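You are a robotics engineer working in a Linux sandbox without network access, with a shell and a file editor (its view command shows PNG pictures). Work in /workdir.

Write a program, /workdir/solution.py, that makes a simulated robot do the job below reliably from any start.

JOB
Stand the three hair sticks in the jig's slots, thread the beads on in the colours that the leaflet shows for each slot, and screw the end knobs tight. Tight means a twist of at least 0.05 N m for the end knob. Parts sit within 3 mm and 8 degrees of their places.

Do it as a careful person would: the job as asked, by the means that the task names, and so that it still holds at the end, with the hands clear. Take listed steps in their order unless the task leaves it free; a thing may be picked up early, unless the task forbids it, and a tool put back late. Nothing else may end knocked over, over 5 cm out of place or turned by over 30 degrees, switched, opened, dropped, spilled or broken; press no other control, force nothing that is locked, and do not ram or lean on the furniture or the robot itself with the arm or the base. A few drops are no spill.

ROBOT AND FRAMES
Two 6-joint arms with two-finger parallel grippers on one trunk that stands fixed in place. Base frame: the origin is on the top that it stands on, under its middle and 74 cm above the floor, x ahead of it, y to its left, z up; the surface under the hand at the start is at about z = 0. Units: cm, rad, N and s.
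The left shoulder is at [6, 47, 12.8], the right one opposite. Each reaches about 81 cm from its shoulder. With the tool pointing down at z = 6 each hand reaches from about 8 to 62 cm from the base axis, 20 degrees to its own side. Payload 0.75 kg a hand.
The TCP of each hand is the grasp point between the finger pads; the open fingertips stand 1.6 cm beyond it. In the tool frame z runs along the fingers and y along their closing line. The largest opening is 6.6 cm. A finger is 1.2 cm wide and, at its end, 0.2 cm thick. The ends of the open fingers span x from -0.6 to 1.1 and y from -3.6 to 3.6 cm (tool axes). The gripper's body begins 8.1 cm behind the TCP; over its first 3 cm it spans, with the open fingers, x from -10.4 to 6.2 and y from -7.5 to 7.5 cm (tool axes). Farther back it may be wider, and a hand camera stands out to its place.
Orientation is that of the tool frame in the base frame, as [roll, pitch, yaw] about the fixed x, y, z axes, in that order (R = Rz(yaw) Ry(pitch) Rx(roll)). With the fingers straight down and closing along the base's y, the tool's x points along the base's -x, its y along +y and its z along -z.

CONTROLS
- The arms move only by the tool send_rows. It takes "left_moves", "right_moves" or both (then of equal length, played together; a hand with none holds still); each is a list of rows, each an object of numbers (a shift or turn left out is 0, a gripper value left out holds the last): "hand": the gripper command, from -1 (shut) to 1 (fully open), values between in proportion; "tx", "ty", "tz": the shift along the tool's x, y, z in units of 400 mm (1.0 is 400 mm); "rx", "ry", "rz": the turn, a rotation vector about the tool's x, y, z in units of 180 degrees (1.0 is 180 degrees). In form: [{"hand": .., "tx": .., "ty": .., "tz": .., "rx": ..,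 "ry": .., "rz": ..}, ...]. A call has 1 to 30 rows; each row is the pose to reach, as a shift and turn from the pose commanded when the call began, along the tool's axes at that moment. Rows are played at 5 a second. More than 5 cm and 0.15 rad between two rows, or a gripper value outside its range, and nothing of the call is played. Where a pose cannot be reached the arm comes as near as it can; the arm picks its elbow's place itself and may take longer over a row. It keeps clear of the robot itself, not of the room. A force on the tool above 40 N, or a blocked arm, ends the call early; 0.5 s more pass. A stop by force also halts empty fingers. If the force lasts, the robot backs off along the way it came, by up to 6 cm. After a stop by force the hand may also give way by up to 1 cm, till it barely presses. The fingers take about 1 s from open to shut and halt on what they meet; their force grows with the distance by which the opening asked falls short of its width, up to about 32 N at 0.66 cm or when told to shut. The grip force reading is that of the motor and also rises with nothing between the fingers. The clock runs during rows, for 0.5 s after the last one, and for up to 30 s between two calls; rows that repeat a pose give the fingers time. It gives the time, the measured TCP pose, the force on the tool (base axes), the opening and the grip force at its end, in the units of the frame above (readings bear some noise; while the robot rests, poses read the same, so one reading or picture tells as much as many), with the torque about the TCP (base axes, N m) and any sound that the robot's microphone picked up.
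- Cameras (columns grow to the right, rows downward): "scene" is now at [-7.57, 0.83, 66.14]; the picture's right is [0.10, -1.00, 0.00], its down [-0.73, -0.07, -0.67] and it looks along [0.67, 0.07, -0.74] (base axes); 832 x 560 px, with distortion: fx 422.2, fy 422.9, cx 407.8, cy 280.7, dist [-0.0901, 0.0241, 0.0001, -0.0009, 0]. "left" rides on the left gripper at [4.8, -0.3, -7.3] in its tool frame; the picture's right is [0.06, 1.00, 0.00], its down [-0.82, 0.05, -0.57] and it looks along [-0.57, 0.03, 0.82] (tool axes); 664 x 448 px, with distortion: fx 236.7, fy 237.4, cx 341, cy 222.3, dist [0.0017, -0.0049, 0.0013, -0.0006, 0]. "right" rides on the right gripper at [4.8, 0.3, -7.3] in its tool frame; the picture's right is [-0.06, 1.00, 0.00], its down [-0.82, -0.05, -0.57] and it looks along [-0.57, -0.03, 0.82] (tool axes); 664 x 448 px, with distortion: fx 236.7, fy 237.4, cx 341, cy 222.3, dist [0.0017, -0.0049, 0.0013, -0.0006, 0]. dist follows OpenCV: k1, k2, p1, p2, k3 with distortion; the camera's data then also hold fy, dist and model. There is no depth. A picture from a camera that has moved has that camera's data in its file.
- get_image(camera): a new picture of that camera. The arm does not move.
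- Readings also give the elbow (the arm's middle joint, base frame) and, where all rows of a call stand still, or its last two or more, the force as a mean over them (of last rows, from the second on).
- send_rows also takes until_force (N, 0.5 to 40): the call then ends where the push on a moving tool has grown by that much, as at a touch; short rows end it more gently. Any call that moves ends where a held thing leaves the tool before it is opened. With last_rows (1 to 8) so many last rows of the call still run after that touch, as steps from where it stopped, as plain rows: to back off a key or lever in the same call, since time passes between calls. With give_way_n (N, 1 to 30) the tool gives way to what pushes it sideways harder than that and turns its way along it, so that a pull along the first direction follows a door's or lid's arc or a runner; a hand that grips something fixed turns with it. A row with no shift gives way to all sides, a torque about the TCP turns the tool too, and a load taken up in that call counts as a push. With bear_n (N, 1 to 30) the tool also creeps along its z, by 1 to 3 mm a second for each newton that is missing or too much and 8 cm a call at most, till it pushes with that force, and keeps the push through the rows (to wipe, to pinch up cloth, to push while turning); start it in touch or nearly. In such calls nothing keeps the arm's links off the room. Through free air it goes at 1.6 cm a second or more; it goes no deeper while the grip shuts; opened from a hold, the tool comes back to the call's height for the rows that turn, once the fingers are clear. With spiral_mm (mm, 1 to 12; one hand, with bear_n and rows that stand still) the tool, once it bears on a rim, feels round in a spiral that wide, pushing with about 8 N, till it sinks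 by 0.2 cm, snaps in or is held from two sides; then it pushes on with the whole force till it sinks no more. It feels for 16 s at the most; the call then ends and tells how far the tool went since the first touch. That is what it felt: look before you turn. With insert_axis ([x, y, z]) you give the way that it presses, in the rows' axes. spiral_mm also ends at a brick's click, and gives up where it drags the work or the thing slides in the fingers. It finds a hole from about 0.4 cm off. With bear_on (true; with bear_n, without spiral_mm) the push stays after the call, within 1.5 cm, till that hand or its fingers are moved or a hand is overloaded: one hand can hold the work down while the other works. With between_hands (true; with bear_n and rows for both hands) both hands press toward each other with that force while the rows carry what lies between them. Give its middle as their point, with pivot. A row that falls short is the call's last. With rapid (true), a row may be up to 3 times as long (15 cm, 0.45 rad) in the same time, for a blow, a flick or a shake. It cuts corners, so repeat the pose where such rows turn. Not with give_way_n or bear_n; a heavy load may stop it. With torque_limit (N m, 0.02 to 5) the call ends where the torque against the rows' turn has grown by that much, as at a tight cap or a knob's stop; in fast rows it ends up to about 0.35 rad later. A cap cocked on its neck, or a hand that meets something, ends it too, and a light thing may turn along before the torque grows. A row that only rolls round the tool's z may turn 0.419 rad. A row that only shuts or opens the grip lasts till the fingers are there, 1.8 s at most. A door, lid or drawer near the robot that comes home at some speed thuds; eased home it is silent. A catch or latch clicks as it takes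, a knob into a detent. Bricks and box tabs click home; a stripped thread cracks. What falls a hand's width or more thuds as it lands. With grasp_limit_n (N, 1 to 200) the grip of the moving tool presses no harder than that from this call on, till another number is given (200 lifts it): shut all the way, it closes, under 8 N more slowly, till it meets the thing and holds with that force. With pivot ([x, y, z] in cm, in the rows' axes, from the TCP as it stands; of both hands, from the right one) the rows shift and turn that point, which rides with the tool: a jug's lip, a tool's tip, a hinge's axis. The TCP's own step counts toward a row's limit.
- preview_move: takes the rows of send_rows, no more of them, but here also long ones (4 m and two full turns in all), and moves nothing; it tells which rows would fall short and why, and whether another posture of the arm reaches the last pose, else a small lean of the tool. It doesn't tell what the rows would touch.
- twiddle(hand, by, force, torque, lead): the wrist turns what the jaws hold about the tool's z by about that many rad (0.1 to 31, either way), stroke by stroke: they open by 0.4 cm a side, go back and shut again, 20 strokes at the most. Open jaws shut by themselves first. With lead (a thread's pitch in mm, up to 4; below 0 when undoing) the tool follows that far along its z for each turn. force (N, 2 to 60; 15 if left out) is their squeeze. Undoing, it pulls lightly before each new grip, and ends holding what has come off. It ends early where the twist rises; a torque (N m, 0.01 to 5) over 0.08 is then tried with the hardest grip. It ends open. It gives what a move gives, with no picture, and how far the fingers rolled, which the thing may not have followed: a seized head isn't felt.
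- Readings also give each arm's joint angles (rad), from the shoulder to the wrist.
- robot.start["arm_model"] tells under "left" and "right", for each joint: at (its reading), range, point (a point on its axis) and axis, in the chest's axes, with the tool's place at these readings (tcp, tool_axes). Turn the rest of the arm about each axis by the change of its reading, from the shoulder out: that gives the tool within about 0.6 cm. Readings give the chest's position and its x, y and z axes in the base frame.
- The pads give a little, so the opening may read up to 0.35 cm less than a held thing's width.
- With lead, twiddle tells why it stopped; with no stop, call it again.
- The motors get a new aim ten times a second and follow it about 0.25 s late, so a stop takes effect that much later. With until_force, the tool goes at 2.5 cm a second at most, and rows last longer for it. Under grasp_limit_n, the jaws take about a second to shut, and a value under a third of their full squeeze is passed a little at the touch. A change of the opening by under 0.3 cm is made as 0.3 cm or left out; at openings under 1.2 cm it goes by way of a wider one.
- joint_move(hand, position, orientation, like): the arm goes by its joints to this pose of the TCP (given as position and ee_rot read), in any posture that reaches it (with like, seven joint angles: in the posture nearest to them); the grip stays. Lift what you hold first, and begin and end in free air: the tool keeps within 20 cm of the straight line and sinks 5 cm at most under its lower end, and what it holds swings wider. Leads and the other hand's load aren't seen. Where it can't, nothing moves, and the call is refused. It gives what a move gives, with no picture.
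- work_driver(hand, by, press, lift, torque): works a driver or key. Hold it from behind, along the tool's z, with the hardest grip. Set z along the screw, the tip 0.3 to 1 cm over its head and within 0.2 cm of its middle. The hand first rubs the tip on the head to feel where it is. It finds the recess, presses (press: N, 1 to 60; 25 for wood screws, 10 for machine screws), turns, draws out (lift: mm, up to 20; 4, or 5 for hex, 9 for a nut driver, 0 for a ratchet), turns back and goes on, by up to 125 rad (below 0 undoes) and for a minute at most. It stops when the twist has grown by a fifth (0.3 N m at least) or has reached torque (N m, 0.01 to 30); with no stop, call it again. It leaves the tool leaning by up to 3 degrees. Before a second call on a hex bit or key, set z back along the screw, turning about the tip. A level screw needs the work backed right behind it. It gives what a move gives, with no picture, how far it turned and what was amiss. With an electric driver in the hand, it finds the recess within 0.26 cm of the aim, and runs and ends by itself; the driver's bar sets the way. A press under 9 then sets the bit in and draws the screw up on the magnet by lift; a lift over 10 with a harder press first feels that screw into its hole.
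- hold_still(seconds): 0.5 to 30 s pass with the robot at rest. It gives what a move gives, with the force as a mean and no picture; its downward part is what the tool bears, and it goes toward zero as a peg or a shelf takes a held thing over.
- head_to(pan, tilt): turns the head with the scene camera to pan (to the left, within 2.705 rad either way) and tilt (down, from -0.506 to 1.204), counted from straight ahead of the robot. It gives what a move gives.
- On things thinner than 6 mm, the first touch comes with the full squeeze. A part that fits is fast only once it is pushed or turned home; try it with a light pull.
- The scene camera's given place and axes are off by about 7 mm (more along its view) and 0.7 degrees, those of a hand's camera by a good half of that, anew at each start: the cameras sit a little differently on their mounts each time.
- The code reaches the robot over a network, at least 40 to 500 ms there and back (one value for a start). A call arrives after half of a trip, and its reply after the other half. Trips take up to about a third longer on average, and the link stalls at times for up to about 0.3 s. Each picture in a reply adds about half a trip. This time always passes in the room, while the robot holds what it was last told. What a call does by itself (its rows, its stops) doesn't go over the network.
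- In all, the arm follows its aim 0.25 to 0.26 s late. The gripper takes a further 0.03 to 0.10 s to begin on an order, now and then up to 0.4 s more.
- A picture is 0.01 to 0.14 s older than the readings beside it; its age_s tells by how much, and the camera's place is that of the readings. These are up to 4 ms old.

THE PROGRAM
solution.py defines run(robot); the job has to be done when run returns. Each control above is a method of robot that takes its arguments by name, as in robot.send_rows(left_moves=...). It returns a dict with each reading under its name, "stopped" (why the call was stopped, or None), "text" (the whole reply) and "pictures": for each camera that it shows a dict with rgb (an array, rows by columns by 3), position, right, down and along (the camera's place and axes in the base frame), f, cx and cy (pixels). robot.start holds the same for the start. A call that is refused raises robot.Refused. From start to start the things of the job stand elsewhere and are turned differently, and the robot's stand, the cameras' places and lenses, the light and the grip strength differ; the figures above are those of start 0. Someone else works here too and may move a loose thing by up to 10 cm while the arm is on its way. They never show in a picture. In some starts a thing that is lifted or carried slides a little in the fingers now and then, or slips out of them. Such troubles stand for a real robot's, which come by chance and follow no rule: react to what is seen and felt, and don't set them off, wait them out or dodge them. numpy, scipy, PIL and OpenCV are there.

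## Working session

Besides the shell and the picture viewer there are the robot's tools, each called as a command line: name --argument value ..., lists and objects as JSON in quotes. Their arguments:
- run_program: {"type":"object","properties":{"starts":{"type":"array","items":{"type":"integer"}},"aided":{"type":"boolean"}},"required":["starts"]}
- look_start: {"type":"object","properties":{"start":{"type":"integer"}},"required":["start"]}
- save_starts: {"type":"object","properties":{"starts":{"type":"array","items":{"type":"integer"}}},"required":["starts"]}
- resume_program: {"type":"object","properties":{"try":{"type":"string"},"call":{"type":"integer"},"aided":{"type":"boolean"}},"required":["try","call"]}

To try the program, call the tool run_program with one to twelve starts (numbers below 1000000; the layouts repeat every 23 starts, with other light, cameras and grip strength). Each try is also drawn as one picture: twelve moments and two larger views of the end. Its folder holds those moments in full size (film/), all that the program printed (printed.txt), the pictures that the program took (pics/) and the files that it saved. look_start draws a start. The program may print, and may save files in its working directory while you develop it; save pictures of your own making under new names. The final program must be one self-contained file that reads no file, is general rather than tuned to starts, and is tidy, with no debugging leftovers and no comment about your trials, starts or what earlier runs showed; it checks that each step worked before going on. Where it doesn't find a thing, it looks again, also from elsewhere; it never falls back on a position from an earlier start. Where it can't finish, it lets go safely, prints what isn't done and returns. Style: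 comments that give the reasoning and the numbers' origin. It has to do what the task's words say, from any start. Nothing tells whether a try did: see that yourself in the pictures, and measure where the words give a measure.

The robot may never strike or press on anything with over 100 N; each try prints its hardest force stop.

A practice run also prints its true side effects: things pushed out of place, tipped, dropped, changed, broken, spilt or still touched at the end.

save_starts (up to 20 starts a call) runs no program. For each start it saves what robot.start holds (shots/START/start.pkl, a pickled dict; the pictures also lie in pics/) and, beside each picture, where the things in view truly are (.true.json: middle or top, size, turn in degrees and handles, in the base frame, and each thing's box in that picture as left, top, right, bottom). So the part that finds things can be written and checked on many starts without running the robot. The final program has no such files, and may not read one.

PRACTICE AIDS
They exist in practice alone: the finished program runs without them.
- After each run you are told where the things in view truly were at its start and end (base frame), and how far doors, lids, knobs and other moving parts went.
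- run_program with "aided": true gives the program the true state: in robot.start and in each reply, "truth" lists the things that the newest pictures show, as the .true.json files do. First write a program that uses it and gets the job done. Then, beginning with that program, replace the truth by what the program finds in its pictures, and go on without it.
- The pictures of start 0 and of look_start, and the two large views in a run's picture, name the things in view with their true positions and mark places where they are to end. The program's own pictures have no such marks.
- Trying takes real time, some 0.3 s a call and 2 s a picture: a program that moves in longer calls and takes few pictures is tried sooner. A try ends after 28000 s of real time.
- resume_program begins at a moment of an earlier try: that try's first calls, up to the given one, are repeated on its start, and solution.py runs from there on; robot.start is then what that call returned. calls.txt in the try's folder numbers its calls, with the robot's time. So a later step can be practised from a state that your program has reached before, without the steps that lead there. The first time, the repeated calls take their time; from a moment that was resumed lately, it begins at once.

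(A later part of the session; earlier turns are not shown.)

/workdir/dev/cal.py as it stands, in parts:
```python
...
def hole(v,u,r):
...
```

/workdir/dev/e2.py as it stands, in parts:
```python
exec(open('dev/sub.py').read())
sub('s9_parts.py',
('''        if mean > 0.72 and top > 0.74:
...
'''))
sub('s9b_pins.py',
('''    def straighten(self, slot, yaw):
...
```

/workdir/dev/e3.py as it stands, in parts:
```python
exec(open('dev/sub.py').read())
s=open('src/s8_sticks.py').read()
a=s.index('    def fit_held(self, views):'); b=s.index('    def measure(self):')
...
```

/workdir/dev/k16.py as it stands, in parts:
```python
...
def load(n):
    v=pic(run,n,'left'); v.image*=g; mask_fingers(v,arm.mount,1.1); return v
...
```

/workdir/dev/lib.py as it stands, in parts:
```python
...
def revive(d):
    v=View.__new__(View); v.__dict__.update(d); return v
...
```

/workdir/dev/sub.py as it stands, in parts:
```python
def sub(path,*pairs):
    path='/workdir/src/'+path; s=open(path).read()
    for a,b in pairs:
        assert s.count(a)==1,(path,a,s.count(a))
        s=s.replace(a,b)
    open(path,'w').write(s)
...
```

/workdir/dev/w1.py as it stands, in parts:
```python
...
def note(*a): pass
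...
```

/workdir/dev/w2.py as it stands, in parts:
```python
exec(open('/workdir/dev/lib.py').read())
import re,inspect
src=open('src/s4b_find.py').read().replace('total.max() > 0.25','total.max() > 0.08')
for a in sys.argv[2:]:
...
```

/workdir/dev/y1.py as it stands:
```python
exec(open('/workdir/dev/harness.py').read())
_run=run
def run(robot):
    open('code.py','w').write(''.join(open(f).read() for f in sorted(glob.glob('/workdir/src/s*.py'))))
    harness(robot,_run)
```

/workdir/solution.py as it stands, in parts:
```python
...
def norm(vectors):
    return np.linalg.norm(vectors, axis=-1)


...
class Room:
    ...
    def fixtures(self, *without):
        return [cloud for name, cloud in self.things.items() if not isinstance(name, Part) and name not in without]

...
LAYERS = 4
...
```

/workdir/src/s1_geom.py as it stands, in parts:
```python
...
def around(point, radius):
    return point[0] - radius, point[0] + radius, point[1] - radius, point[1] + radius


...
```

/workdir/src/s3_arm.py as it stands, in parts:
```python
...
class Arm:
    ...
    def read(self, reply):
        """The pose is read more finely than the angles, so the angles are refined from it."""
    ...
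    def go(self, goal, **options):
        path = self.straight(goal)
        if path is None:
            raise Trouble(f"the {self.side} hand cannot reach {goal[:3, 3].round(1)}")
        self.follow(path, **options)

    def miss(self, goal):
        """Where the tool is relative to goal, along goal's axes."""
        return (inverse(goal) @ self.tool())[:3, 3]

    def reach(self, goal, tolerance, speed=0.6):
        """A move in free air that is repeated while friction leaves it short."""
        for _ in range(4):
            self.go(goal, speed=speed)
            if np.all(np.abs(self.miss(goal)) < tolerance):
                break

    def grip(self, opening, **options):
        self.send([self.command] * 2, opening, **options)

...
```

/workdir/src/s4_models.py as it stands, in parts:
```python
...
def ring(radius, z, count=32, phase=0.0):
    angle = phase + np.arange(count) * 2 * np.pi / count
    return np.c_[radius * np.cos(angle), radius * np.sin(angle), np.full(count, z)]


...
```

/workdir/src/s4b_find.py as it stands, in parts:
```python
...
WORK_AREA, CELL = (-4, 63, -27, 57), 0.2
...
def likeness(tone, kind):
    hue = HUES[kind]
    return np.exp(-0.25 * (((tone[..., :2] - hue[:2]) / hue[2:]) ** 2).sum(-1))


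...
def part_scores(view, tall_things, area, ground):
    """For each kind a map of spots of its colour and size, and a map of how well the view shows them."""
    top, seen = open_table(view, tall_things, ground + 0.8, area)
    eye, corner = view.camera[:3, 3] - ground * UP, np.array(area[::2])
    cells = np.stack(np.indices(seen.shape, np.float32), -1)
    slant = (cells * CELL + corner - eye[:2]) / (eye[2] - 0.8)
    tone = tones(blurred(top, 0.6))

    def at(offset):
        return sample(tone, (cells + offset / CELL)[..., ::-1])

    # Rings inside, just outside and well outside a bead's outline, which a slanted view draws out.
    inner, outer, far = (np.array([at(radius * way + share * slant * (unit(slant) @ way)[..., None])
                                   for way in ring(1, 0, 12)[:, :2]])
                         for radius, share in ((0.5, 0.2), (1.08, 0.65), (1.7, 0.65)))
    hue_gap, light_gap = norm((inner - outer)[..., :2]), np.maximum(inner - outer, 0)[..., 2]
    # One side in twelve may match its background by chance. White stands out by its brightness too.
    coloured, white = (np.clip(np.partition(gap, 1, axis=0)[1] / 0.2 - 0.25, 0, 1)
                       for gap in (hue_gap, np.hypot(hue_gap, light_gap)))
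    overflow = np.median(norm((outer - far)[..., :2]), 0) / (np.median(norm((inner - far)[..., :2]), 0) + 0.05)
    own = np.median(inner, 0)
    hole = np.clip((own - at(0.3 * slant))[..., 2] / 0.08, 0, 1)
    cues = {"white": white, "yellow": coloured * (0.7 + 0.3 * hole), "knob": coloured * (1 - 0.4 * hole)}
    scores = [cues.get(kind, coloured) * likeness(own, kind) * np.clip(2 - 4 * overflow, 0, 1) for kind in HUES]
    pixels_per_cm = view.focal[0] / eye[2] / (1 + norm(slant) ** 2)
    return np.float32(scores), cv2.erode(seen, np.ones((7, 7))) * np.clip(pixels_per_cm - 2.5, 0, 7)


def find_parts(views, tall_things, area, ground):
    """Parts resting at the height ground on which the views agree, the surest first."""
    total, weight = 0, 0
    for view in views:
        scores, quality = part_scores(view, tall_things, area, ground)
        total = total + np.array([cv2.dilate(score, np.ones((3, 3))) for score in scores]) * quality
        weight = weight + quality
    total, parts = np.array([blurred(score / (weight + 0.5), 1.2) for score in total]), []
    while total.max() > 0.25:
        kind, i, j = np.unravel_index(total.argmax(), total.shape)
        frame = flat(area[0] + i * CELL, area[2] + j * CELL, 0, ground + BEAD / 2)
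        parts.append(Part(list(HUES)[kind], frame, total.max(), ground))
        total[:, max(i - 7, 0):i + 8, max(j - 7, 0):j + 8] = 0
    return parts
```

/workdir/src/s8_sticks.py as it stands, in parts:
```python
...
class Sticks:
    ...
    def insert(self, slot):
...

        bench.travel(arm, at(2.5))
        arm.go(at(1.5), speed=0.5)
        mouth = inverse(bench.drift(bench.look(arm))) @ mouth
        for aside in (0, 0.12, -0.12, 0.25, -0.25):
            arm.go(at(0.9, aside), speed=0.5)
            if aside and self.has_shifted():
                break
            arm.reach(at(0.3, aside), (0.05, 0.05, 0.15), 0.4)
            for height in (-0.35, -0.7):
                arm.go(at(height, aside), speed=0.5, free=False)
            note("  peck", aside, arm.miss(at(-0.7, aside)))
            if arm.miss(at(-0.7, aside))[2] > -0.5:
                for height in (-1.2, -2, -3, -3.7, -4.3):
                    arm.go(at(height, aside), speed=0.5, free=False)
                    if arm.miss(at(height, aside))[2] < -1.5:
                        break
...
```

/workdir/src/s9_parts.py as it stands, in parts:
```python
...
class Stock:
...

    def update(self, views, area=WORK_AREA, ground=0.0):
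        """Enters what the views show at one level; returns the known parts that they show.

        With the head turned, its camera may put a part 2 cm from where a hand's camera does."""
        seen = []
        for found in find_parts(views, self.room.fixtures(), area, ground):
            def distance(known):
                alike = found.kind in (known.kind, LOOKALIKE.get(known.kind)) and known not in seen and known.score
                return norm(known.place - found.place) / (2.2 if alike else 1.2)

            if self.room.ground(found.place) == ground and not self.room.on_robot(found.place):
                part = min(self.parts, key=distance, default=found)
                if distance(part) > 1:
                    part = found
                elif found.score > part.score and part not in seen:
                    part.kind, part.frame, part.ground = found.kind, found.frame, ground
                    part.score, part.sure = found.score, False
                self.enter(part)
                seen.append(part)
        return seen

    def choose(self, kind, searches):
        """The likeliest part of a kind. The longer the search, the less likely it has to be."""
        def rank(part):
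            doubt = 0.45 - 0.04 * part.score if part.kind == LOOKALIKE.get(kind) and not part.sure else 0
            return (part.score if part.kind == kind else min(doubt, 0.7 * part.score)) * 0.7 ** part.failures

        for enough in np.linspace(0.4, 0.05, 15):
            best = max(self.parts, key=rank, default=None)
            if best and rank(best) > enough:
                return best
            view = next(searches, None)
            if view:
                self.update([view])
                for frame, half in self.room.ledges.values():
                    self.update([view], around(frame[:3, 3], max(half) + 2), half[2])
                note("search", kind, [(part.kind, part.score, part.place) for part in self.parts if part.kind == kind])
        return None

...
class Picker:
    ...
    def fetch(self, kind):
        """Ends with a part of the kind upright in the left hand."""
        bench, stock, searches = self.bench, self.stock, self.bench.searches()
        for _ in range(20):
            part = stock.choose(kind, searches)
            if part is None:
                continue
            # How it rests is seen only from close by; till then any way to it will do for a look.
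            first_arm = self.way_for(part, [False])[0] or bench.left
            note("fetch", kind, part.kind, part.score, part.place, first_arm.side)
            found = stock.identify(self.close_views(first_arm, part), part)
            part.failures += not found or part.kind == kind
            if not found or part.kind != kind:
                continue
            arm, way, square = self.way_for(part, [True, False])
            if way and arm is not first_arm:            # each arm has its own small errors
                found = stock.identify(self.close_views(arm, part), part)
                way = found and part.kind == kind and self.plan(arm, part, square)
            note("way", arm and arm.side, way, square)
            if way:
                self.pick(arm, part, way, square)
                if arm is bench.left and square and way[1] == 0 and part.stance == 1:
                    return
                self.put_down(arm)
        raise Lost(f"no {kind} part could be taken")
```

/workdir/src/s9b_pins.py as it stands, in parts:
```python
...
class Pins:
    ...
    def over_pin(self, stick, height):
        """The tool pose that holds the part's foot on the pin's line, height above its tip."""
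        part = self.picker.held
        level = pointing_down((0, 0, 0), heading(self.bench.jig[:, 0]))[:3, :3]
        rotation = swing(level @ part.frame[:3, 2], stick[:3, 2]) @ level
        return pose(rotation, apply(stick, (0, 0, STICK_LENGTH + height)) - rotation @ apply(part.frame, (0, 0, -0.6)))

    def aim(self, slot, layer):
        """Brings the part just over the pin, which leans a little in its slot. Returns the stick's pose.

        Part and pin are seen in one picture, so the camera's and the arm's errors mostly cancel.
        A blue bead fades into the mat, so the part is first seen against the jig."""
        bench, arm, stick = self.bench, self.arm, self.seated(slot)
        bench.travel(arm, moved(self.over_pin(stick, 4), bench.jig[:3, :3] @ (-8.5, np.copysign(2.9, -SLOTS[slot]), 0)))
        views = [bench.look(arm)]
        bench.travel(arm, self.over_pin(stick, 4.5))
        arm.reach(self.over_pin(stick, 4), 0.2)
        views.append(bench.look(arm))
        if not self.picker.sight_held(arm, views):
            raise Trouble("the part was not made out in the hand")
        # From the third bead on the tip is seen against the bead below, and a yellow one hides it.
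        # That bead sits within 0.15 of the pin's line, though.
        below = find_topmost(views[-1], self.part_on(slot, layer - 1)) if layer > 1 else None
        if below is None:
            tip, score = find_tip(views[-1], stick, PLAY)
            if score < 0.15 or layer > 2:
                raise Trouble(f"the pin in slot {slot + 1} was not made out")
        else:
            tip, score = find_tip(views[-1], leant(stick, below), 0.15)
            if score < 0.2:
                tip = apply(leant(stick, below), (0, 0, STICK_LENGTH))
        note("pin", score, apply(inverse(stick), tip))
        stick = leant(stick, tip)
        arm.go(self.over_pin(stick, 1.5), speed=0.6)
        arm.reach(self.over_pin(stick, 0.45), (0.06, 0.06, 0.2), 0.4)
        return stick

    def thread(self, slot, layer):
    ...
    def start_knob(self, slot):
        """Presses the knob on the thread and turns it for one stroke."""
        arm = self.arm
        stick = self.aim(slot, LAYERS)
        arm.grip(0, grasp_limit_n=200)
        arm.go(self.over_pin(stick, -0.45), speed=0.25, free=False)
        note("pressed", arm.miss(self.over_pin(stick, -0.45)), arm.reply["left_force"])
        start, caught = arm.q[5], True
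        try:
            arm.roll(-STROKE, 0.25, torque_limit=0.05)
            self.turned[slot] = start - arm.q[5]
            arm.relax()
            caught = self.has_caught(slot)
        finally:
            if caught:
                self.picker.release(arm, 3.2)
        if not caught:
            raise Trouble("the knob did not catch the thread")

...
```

```bash
cd /workdir && cat > dev/w3.py <<'EOF'
exec(open('/workdir/dev/lib.py').read())
src=open('src/s4b_find.py').read().replace("    pixels_per_cm =","""    global DBG
    rim=np.array([at(0.52*way+0.4*slant) for way in ring(1,0,12)[:,:2]])
    DBG=dict(white=white,like=likeness(own,'white'),over=np.clip(2-4*overflow,0,1),g4=np.partition(np.hypot(hue_gap,light_gap),3,axis=0)[3],
       ringed=np.partition(rim[...,2],1,axis=0)[1]-at(0.4*slant)[...,2],liketop=likeness(np.median(rim,0),'white'))
    pixels_per_cm =""")
exec(src)
for r in ('156','158','133','126','120','151','138','153','124'):
    D,fix,ledges,T=pickle.load(open(glob.glob(f'/tmp/ds/*{r}.pkl')[0],'rb')); V=[revive(dict(d,image=np.float32(d['image']))) for d in D]
    c=min((c for n,c in T if 'white' in n),key=lambda c:c[1] if r!='120' else -c[1])
    for k,v in enumerate(V):
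        s,q=part_scores(v,fix,around(c,1.6),0.)
        if q[8,8]<.3: continue
        m=DBG['ringed']*DBG['liketop']; ij=np.unravel_index(m.argmax(),m.shape)
        print(r,k,'q%.1f'%q[8,8],'s%.2f'%s[0].max(),' '.join('%s %.2f'%(a,b[ij]) for a,b in DBG.items()))
EOF
python dev/w3.py
```

```text
156 0 q0.7 s0.18 white 0.23 like 1.00 over 0.00 g4 0.11 ringed 0.13 liketop 0.99
156 1 q1.4 s0.24 white 0.15 like 0.97 over 1.00 g4 0.09 ringed 0.31 liketop 0.84
156 2 q0.5 s0.10 white 0.10 like 1.00 over 1.00 g4 0.08 ringed 0.12 liketop 0.84
156 5 q3.0 s0.20 white 0.18 like 0.96 over 1.00 g4 0.10 ringed 0.29 liketop 0.86
156 7 q1.2 s0.21 white 0.21 like 0.99 over 1.00 g4 0.09 ringed 0.24 liketop 0.83
133 0 q0.8 s0.33 white 0.31 like 0.98 over 0.96 g4 0.13 ringed 0.11 liketop 1.00
133 1 q1.3 s0.19 white 0.17 like 0.97 over 1.00 g4 0.09 ringed 0.14 liketop 0.85
133 2 q0.5 s0.12 white 0.07 like 0.97 over 1.00 g4 0.09 ringed 0.12 liketop 0.81
133 5 q2.9 s0.29 white 0.00 like 0.94 over 1.00 g4 0.02 ringed 0.01 liketop 0.93
133 7 q1.1 s0.19 white 0.19 like 0.96 over 1.00 g4 0.10 ringed 0.23 liketop 0.71
126 0 q0.6 s0.99 white 1.00 like 0.99 over 1.00 g4 0.28 ringed 0.12 liketop 0.99
126 1 q1.5 s0.00 white 0.00 like 0.91 over 0.82 g4 0.02 ringed 0.01 liketop 0.94
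126 2 q0.5 s0.53 white 0.57 like 0.91 over 1.00 g4 0.19 ringed 0.08 liketop 0.92
120 6 q0.5 s0.66 white 0.17 like 0.64 over 1.00 g4 0.18 ringed 0.04 liketop 0.73
151 0 q0.5 s0.58 white 0.14 like 0.90 over 1.00 g4 0.18 ringed 0.16 liketop 0.93
138 0 q1.1 s0.56 white 0.28 like 0.90 over 1.00 g4 0.19 ringed 0.16 liketop 0.89
153 0 q0.3 s0.60 white 0.69 like 0.80 over 1.00 g4 0.22 ringed 0.07 liketop 0.81
153 5 q2.0 s0.84 white 0.86 like 0.97 over 1.00 g4 0.23 ringed 0.10 liketop 0.97
153 6 q1.7 s0.97 white 0.88 like 0.98 over 1.00 g4 0.25 ringed 0.23 liketop 0.98
124 0 q1.2 s0.81 white 0.02 like 0.79 over 1.00 g4 0.23 ringed 0.09 liketop 0.79
```

```bash
cd /workdir && (python dev/w2.py white '    cues = {"white": white,=>    ringed=np.clip((np.partition(inner[...,2],1,axis=0)[1]-at(0.3*slant)[...,2])/0.08,0,1); white=np.clip(np.partition(np.hypot(hue_gap, light_gap), 1, axis=0)[1]*(1+1.3*ringed) / 0.2 - 0.25, 0, 1)
    cues = {"white": white,' > /tmp/a.txt &
python dev/w2.py white '    cues = {"white": white,=>    rim=np.array([at(0.52*way+0.4*slant)[...,2] for way in ring(1,0,8)[:,:2]]); ringed=np.clip((rim.min(0)-at(0.4*slant)[...,2])/0.08,0,1); white=np.clip(np.partition(np.hypot(hue_gap, light_gap), 1, axis=0)[1]*(1+1.5*ringed) / 0.2 - 0.25, 0, 1)
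    cues = {"white": white,' > /tmp/b.txt; wait); sed 's/np.int64//g' /tmp/a.txt /tmp/b.txt
```

```text
== all
white 114 true below .12/.25/.4: [(0), (1), (7)]  false above: [(118), (6), (1)]
   low 0.21@158[54,-10] 0.26@126[52,-8] 0.28@120[51,43] 0.33@133[42,-9] 0.34@132[24,50] 0.35@128[52,-10] 0.37@151[54,-9]
   false 0.43@152[-2,2] 0.39@160[38,42] 0.36@140[-3,3] 0.33@136[-3,3] 0.25@155[49,43] 0.25@160[-3,3] 0.24@140[5,4]
== scene
white 108 true below .12/.25/.4: [(0), (1), (5)]  false above: [(115), (10), (1)]
   low 0.16@133[42,-9] 0.26@153[52,-4] 0.28@135[50,47] 0.28@156[44,-9] 0.34@132[24,50] 0.40@151[54,-9] 0.41@128[52,-10]
   false 0.43@152[-2,2] 0.40@153[41,-3] 0.36@140[-3,3] 0.33@136[-3,3] 0.32@134[45,9] 0.32@134[43,0] 0.31@158[39,4]
== one
white 76 true below .12/.25/.4: [(3), (5), (9)]  false above: [(69), (7), (0)]
   low 0.00@119[42,19] 0.00@126[52,-8] 0.00@141[50,32] 0.20@159[42,2] 0.22@124[54,-13] 0.32@133[42,-9] 0.36@156[44,-9]
   false 0.39@139[26,-16] 0.34@153[46,35] 0.33@133[26,-16] 0.27@156[28,-17] 0.27@156[45,-16] 0.27@121[26,-17] 0.26@125[44,34]
== all
white 114 true below .12/.25/.4: [(0), (1), (7)]  false above: [(113), (6), (1)]
   low 0.23@158[54,-10] 0.29@120[51,43] 0.30@126[52,-8] 0.36@132[24,50] 0.37@128[52,-10] 0.39@151[54,-9] 0.40@133[42,-9]
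   false 0.43@152[-2,2] 0.39@160[38,42] 0.36@140[-3,3] 0.33@136[-3,3] 0.25@155[49,43] 0.25@160[-3,3] 0.24@140[5,4]
== scene
white 108 true below .12/.25/.4: [(0), (1), (5)]  false above: [(114), (12), (1)]
   low 0.18@133[42,-9] 0.27@153[52,-4] 0.29@135[50,47] 0.31@156[44,-9] 0.36@132[24,50] 0.41@151[54,-9] 0.43@128[52,-10]
   false 0.43@152[-2,2] 0.39@153[41,-3] 0.36@140[-3,3] 0.35@134[43,0] 0.33@136[-3,3] 0.32@134[45,9] 0.32@147[43,-2]
== one
white 76 true below .12/.25/.4: [(3), (5), (6)]  false above: [(53), (3), (0)]
   low 0.00@119[42,19] 0.00@126[52,-8] 0.00@141[50,32] 0.18@133[42,-9] 0.20@159[42,2] 0.26@124[54,-13] 0.41@147[54,-13]
   false 0.34@153[46,35] 0.30@121[26,-17] 0.26@125[44,34] 0.23@139[26,-16] 0.21@134[38,-9] 0.20@129[43,3] 0.20@130[38,34]
```

```bash
cd /workdir && python - <<'EOF'
exec(open('dev/sub.py').read())
sub('s4b_find.py',
("""    # One side in twelve may match its background by chance. White stands out by its brightness too.
    coloured, white = (np.clip(np.partition(gap, 1, axis=0)[1] / 0.2 - 0.25, 0, 1)
                       for gap in (hue_gap, np.hypot(hue_gap, light_gap)))
""","""    # White stands out by its brightness too. Beside the next kit's pale mat it has less than half the
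    # usual contrast, which is enough if its top is lighter all round than its hole.
    rim = np.min([at(0.52 * way + 0.4 * slant)[..., 2] for way in ring(1, 0, 8)[:, :2]], 0)
    white_gap = np.hypot(hue_gap, light_gap) * (1 + 1.5 * np.clip((rim - at(0.4 * slant)[..., 2]) / 0.08, 0, 1))
    # One side in twelve may match its background by chance.
    coloured, white = (np.clip(np.partition(gap, 1, axis=0)[1] / 0.2 - 0.25, 0, 1) for gap in (hue_gap, white_gap))
"""),
("""def find_parts(views, tall_things, area, ground):
    \"\"\"Parts resting at the height ground on which the views agree, the surest first.\"\"\"
""","""def find_parts(views, tall_things, area, ground, wanted):
    \"\"\"Parts resting at the height ground on which the views agree, the surest first.

    Most spots that score under 0.25 are no parts; they are kept only for a kind that is wanted.\"\"\"
"""),
("""    while total.max() > 0.25:
""","""    while total.max() > 0.12:
"""),
("""    return parts""","""    return [part for part in parts if part.score > 0.25 or part.kind == wanted]"""))
sub('s9_parts.py',
("def update(self, views, area=WORK_AREA, ground=0.0):","def update(self, views, area=WORK_AREA, ground=0.0, wanted=None):"),
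("self.room.fixtures(), area, ground):","self.room.fixtures(), area, ground, wanted):"),
("""                self.update([view])
""","""                self.update([view], wanted=kind)
"""),
("""        for _ in range(20):
            part = stock.choose""","""        for _ in range(40):
            part = stock.choose"""))
sub('s3_arm.py',
("""    def reach(self, goal, tolerance, speed=0.6):
        \"\"\"A move in free air that is repeated while friction leaves it short.\"\"\"
        for _ in range(4):
            self.go(goal, speed=speed)
            if np.all(np.abs(self.miss(goal)) < tolerance):
                break
""","""    def reach(self, goal, tolerance, speed=0.6, tries=4):
        \"\"\"A move in free air that is repeated while friction leaves it short.

        Each try lands anew within about 0.1, so from the fourth on a near miss is better kept.\"\"\"
        for attempt in range(tries):
            self.go(goal, speed=speed)
            if np.all(np.abs(self.miss(goal)) < np.multiply(tolerance, 1 if attempt < 3 else 1.5)):
                break
"""))
sub('s8_sticks.py',("arm.reach(at(0.3, aside), (0.05, 0.05, 0.15), 0.4)","arm.reach(at(0.3, aside), (0.05, 0.05, 0.15), 0.4, tries=10)"))
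sub('s9b_pins.py',
("""        arm.go(self.over_pin(stick, 1.5), speed=0.6)
        arm.reach(self.over_pin(stick, 0.45), (0.06, 0.06, 0.2), 0.4)
        return stick
""","""        arm.go(self.over_pin(stick, 1.5), speed=0.6)
        self.hover(stick)
        return stick
"""),
("""    def aim(self, slot, layer):
""","""    def hover(self, stick):
        self.arm.reach(self.over_pin(stick, 0.45), (0.06, 0.06, 0.2), 0.4, tries=10)

    def aim(self, slot, layer):
"""),
("""        \"\"\"Presses the knob on the thread and turns it for one stroke.\"\"\"
        arm = self.arm
        stick = self.aim(slot, LAYERS)
        arm.grip(0, grasp_limit_n=200)
""","""        \"\"\"Presses the knob on the thread and turns it for one stroke.

        The thread takes it from about 0.2 off. Pressed while farther off, it rides on the pin's tip and then
        snaps on with a jolt that shakes the beads, so it has to touch down well centred first.\"\"\"
        arm = self.arm
        arm.grip(0, grasp_limit_n=200)
        stick = self.aim(slot, LAYERS)
        for attempt in range(5):
            if attempt:
                self.hover(stick)
            arm.go(self.over_pin(stick, -0.05), speed=0.25, free=False)
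            note("touch", arm.miss(self.over_pin(stick, -0.05)))
            if norm(arm.miss(self.over_pin(stick, -0.05))[:2]) < 0.12:
                break
"""))
EOF
grep -n "find_parts\|\.update(" src/*.py; cp dev/y1.py solution.py
```

```text
src/s4b_find.py:65:def find_parts(views, tall_things, area, ground, wanted):
src/s7_job.py:168:        self.room.things.update({"leaflet": apply(self.leaflet, card), "other leaflet": apply(other, card),
src/s9_parts.py:123:        for found in find_parts(views, self.room.fixtures(), area, ground, wanted):
src/s9_parts.py:151:                self.update([view], wanted=kind)
src/s9_parts.py:153:                    self.update([view], around(frame[:3, 3], max(half) + 2), half[2])
src/s9_parts.py:181:            self.update([view], around(part.place, 7), part.ground)
src/s9_parts.py:234:                self.stock.update(bench.calibrate(arm))
src/s9_parts.py:337:            self.stock.update([view], around(spot, 5))
src/s9z_run.py:23:        self.stock.update([scene] + bench.calibrate(bench.left))
```

run_program --starts '[156,154]'

```text
start 156: the program ran to its end; ended at 1851 s after 1076 calls; force stops 0; side effects: none; picture: runs/063_start156/film.png
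truly, at the start (base frame, cm): hair stick middle [19.6, 37.6, 8.6], turned -91.0 degrees; green bead middle [44.1, 23.9, 0.6], turned -9.0 degrees; white bead middle [19.0, 14.7, 0.6], turned -136.0 degrees; pink bead middle [22.4, 2.1, 0.6], turned 109.0 degrees; white bead middle [35.3, 2.4, 0.6], turned 34.0 degrees; hair stick middle [23.8, 35.9, 8.6], turned -156.0 degrees; blue bead middle [17.0, 9.4, 0.6], turned 157.0 degrees; yellow bead middle [21.3, -3.5, 0.6], turned -116.0 degrees; blue bead middle [40.6, 29.0, 0.6], turned 135.0 degrees; white bead middle [43.0, -9.4, 0.6], turned 8.0 degrees; hair stick middle [28.3, 33.8, 8.6], turned -46.0 degrees; pink bead middle [34.9, 36.2, 0.6], turned -171.0 degrees; green bead middle [25.3, 24.8, 0.6], turned 156.0 degrees; yellow bead middle [25.5, 49.4, 0.6], turned -166.0 degrees; pink bead middle [26.2, 13.4, 0.6], turned -8.0 degrees; end knob middle [45.8, 13.8, 0.7], turned -94.0 degrees
truly, at the end (base frame, cm): hair stick middle [33.0, 11.2, 9.0], turned -91.0 degrees; green bead middle [32.9, 22.8, 12.0], turned 91.0 degrees; white bead middle [32.9, 22.8, 13.2], turned -79.0 degrees; pink bead middle [32.9, 22.8, 14.4], turned -178.0 degrees; white bead middle [32.9, 22.8, 15.6], turned 91.0 degrees; hair stick middle [33.0, 17.1, 9.0], turned -90.0 degrees; blue bead middle [32.9, 17.1, 14.4], turned -142.0 degrees; yellow bead middle [33.0, 17.1, 13.2], turned -53.0 degrees; blue bead middle [33.0, 17.1, 12.0], turned 111.0 degrees; white bead middle [33.0, 17.2, 15.6], turned 99.0 degrees; hair stick middle [33.0, 22.8, 9.0], turned -89.0 degrees; pink bead middle [33.1, 11.1, 12.0], turned -151.0 degrees; green bead middle [33.1, 11.2, 13.2], turned 7.0 degrees; yellow bead middle [33.1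, 11.1, 14.4], turned -164.0 degrees; pink bead middle [33.1, 11.1, 15.6], turned 138.0 degrees; end knob middle [33.0, 11.2, 16.9], turned 62.0 degrees
While trying to screw the knob tight in slot 2: the knob did not come tight.
The job is done.
calls 1076 cpu 32

start 154: the program ran to its end; ended at 1808 s after 966 calls; force stops 0; side effects: none; picture: runs/063_start154/film.png
truly, at the start (base frame, cm): hair stick middle [28.0, 44.2, 8.6], turned -61.0 degrees; green bead middle [26.1, 14.4, 0.6], turned 19.0 degrees; white bead middle [18.8, 9.2, 0.6], turned -143.0 degrees; pink bead middle [46.1, 9.7, 0.6], turned -93.0 degrees; white bead middle [24.0, 26.8, 0.6], turned -69.0 degrees; hair stick middle [32.5, 44.9, 8.6], turned -126.0 degrees; blue bead middle [41.0, 8.0, 0.6], turned 165.0 degrees; yellow bead middle [43.8, -8.8, 0.6], turned 42.0 degrees; blue bead middle [18.2, 34.8, 0.6], turned 179.0 degrees; white bead middle [23.3, 3.3, 0.6], turned 168.0 degrees; hair stick middle [37.4, 45.3, 8.6], turned -16.0 degrees; pink bead middle [45.3, 21.0, 0.6], turned 130.0 degrees; green bead middle [18.3, 16.3, 0.6], turned 165.0 degrees; yellow bead middle [23.0, 18.5, 0.6], turned 35.0 degrees; pink bead middle [35.4, 32.0, 0.6], turned -91.0 degrees; end knob middle [42.5, 15.7, 0.7], turned -63.0 degrees
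truly, at the end (base frame, cm): hair stick middle [33.0, 11.2, 9.0], turned -90.0 degrees; green bead middle [33.0, 11.3, 13.2], turned -174.0 degrees; white bead middle [33.1, 17.0, 15.6], turned -74.0 degrees; pink bead middle [33.0, 11.3, 15.6], turned -7.0 degrees; white bead middle [33.0, 22.9, 13.2], turned 10.0 degrees; hair stick middle [33.0, 17.0, 9.0], turned -91.0 degrees; blue bead middle [33.1, 17.0, 14.4], turned 174.0 degrees; yellow bead middle [33.0, 11.3, 14.4], turned 132.0 degrees; blue bead middle [33.0, 17.0, 12.0], turned -178.0 degrees; white bead middle [33.1, 22.9, 15.6], turned -116.0 degrees; hair stick middle [33.0, 22.8, 9.0], turned 91.0 degrees; pink bead middle [33.0, 11.3, 12.0], turned -163.0 degrees; green bead middle [33.0, 22.8, 12.0], turned -86.0 degrees; yellow bead middle [33.0, 17.0, 13.2], turned 95.0 degrees; pink bead middle [33.1, 22.9, 14.4], turned -31.0 degrees; end knob middle [33.0, 22.8, 16.9], turned -21.0 degrees
The job is done.
calls 966 cpu 32
```

```bash
cd /workdir; cp hist/built_d.py solution.py; awk '/screw the knob tight in slot 2/,/screw the knob tight in slot 3/' runs/063_start156/notes.txt | grep -v "topmost" | cut -c1-130; grep -h "touch\|pressed" runs/063_start15[46]/notes.txt
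```

```text
657| == screw the knob tight in slot 2 996.40 657
657| fetch knob knob 0.86 [46.8  7.6  0.6] left
660|   is it [knob 1] 1.26 [knob 0] 0.31 [ 0.22 -0.   -0.01] [-0.  0.  1.]
660| way left [-2.36 0 0] True
663| close knob 1.21 [-0.07  0.01  0.01]
667| grip [-0.07  0.13 -0.14] 1.33 13.40
674| held 0.84 128 [0.1  0.02 1.42] [-0.03  0.02 -0.04]
674| pin 0.35 [ 0.04  0.02 15.5 ]
677| touch [ 0.03  0.05 -0.06]
678| pressed [-0.07 -0.11 -0.37] [1.00 -1.60 7.50]
683| follow 14.47 81.60
690| regrip [ 0.06  0.02 -0.07] 1.30 22.10
693| stroke True 9.25 1.30 -0.01
698| regrip [-0.13  0.07  0.09] 1.30 21.90
701| stroke True 14.84 1.30 0.00
706| regrip [ 0.06 -0.03 -0.02] 1.30 21.80
709| stroke True 20.43 1.30 -0.01
714| regrip [-0.06 -0.02 -0.02] 1.30 22.00
717| stroke True 26.03 1.30 0.03
722| regrip [-0.06  0.05  0.  ] 1.30 22.20
725| stroke True 31.62 1.30 -0.01
730| regrip [-0.09  0.    0.08] 1.30 21.80
733| stroke True 37.20 1.30 0.01
739| regrip [-0.   -0.02 -0.04] 1.30 22.00
741| STOPPED send_rows stopped in row 7 (left hand): the torque grew by the amount asked; the commanded pose is now the measured o
741| stroke False 38.39 1.30 0.00
743| snug: no stop 0.68 0.06
751| regrip [-0.01  0.07 -0.16] 1.28 22.90
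753| STOPPED send_rows stopped in row 3 (left hand): the torque grew by the amount asked; the commanded pose is now the measured o
753| stroke False 38.64 1.30 0.01
755| snug: no stop 1.61 0.06
760| regrip [ 0.02 -0.03  0.04] 1.28 22.60
762| STOPPED send_rows stopped in row 3 (left hand): the torque grew by the amount asked; the commanded pose is now the measured o
762| stroke False 38.85 1.30 0.01
764| snug: no stop 1.67 0.05
772| regrip [-0.04  0.   -0.16] 1.28 21.90
774| STOPPED send_rows stopped in row 3 (left hand): the torque grew by the amount asked; the commanded pose is now the measured o
774| stroke False 39.06 1.30 0.03
776| snug: no stop 1.66 0.08
781| regrip [ 0.   -0.05 -0.04] 1.30 21.30
783| STOPPED send_rows stopped in row 3 (left hand): the torque grew by the amount asked; the commanded pose is now the measured o
783| stroke False 39.25 1.28 -0.04
785| snug: no stop 1.67 0.09
791| regrip [-0.04  0.16  0.06] 1.30 22.10
793| STOPPED send_rows stopped in row 3 (left hand): the torque grew by the amount asked; the commanded pose is now the measured o
793| stroke False 39.45 1.28 0.03
795| STOPPED send_rows stopped in row 16 (left hand): the torque grew by the amount asked; the commanded pose is now the measured 
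795| snug 2.19 1.30 0.10
797| STOPPED send_rows stopped in row 23 (left hand): the torque grew by the amount asked; the commanded pose is now the measured 
797| snug 1.38 1.30 0.08
803| regrip [-0.01 -0.05 -0.07] 1.30 22.00
805| STOPPED send_rows stopped in row 4 (left hand): the torque grew by the amount asked; the commanded pose is now the measured o
805| stroke False 39.73 1.28 0.00
807| snug: no stop 1.58 0.07
812| regrip [-0.05 -0.05 -0.02] 1.30 22.00
814| STOPPED send_rows stopped in row 3 (left hand): the torque grew by the amount asked; the commanded pose is now the measured o
814| stroke False 39.99 1.28 0.01
816| snug: no stop 1.64 0.07
822| regrip [ 0.01  0.07 -0.08] 1.30 22.20
824| STOPPED send_rows stopped in row 3 (left hand): the torque grew by the amount asked; the commanded pose is now the measured o
824| stroke False 40.23 1.28 -0.03
826| snug: no stop 1.64 0.07
831| regrip [-0.03  0.01  0.13] 1.30 21.90
833| STOPPED send_rows stopped in row 3 (left hand): the torque grew by the amount asked; the commanded pose is now the measured o
833| stroke False 40.44 1.28 0.01
835| STOPPED send_rows stopped in row 17 (left hand): the torque grew by the amount asked; the commanded pose is now the measured 
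835| snug 2.05 1.30 0.08
837| STOPPED send_rows stopped in row 23 (left hand): the torque grew by the amount asked; the commanded pose is now the measured 
837| snug 1.22 1.30 0.06
839| TROUBLE the knob did not come tight 
850| regrip [-0.1  -0.04  0.09] 1.30 22.40
852| STOPPED send_rows stopped in row 3 (left hand): the torque grew by the amount asked; the commanded pose is now the measured o
852| stroke False 40.77 1.28 -0.02
854| STOPPED send_rows stopped in row 17 (left hand): the torque grew by the amount asked; the commanded pose is now the measured 
854| snug 1.98 1.30 0.06
856| STOPPED send_rows stopped in row 23 (left hand): the torque grew by the amount asked; the commanded pose is now the measured 
856| snug 1.14 1.30 0.08
865| regrip [-0.01 -0.02 -0.1 ] 1.30 22.00
867| STOPPED send_rows stopped in row 3 (left hand): the torque grew by the amount asked; the commanded pose is now the measured o
867| stroke False 41.10 1.28 -0.03
869| STOPPED send_rows stopped in row 15 (left hand): the torque grew by the amount asked; the commanded pose is now the measured 
869| snug 2.05 1.30 0.04
871| STOPPED send_rows stopped in row 23 (left hand): the torque grew by the amount asked; the commanded pose is now the measured 
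871| snug 1.23 1.30 0.11
877| regrip [-0.03  0.03 -0.03] 1.30 21.90
879| STOPPED send_rows stopped in row 3 (left hand): the torque grew by the amount asked; the commanded pose is now the measured o
879| stroke False 41.38 1.30 0.01
881| STOPPED send_rows stopped in row 17 (left hand): the torque grew by the amount asked; the commanded pose is now the measured 
881| snug 1.96 1.30 0.11
883| STOPPED send_rows stopped in row 23 (left hand): the torque grew by the amount asked; the commanded pose is now the measured 
883| snug 1.12 1.30 0.12
889| regrip [-0.1   0.08 -0.02] 1.30 21.70
891| STOPPED send_rows stopped in row 3 (left hand): the torque grew by the amount asked; the commanded pose is now the measured o
891| stroke False 41.75 1.30 -0.04
893| STOPPED send_rows stopped in row 17 (left hand): the torque grew by the amount asked; the commanded pose is now the measured 
893| snug 1.96 1.30 0.05
895| STOPPED send_rows stopped in row 8 (left hand): the torque grew by the amount asked; the commanded pose is now the measured o
895| snug 1.89 1.30 0.05
898| == screw the knob tight in slot 3 1483.70 898
591| touch [ 0.06 -0.01  0.04]
592| pressed [-0.05 -0.01 -0.07] [1.20 -0.60 7.60]
708| touch [ 0.03 -0.02 -0.03]
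709| pressed [-0.11 -0.09 -0.27] [0.20 -0.70 6.30]
802| touch [-0.03 -0.06  0.  ]
803| pressed [-0.09 -0.11 -0.22] [1.80 -3.30 8.80]
586| touch [0.01 0.06 0.02]
587| pressed [-0.08 -0.07 -0.23] [1.00 -1.00 7.50]
677| touch [ 0.03  0.05 -0.06]
678| pressed [-0.07 -0.11 -0.37] [1.00 -1.60 7.50]
919| touch [ 0.03 -0.01  0.02]
920| pressed [ 0.05  0.05 -0.34] [4.10 -5.60 3.20]
```

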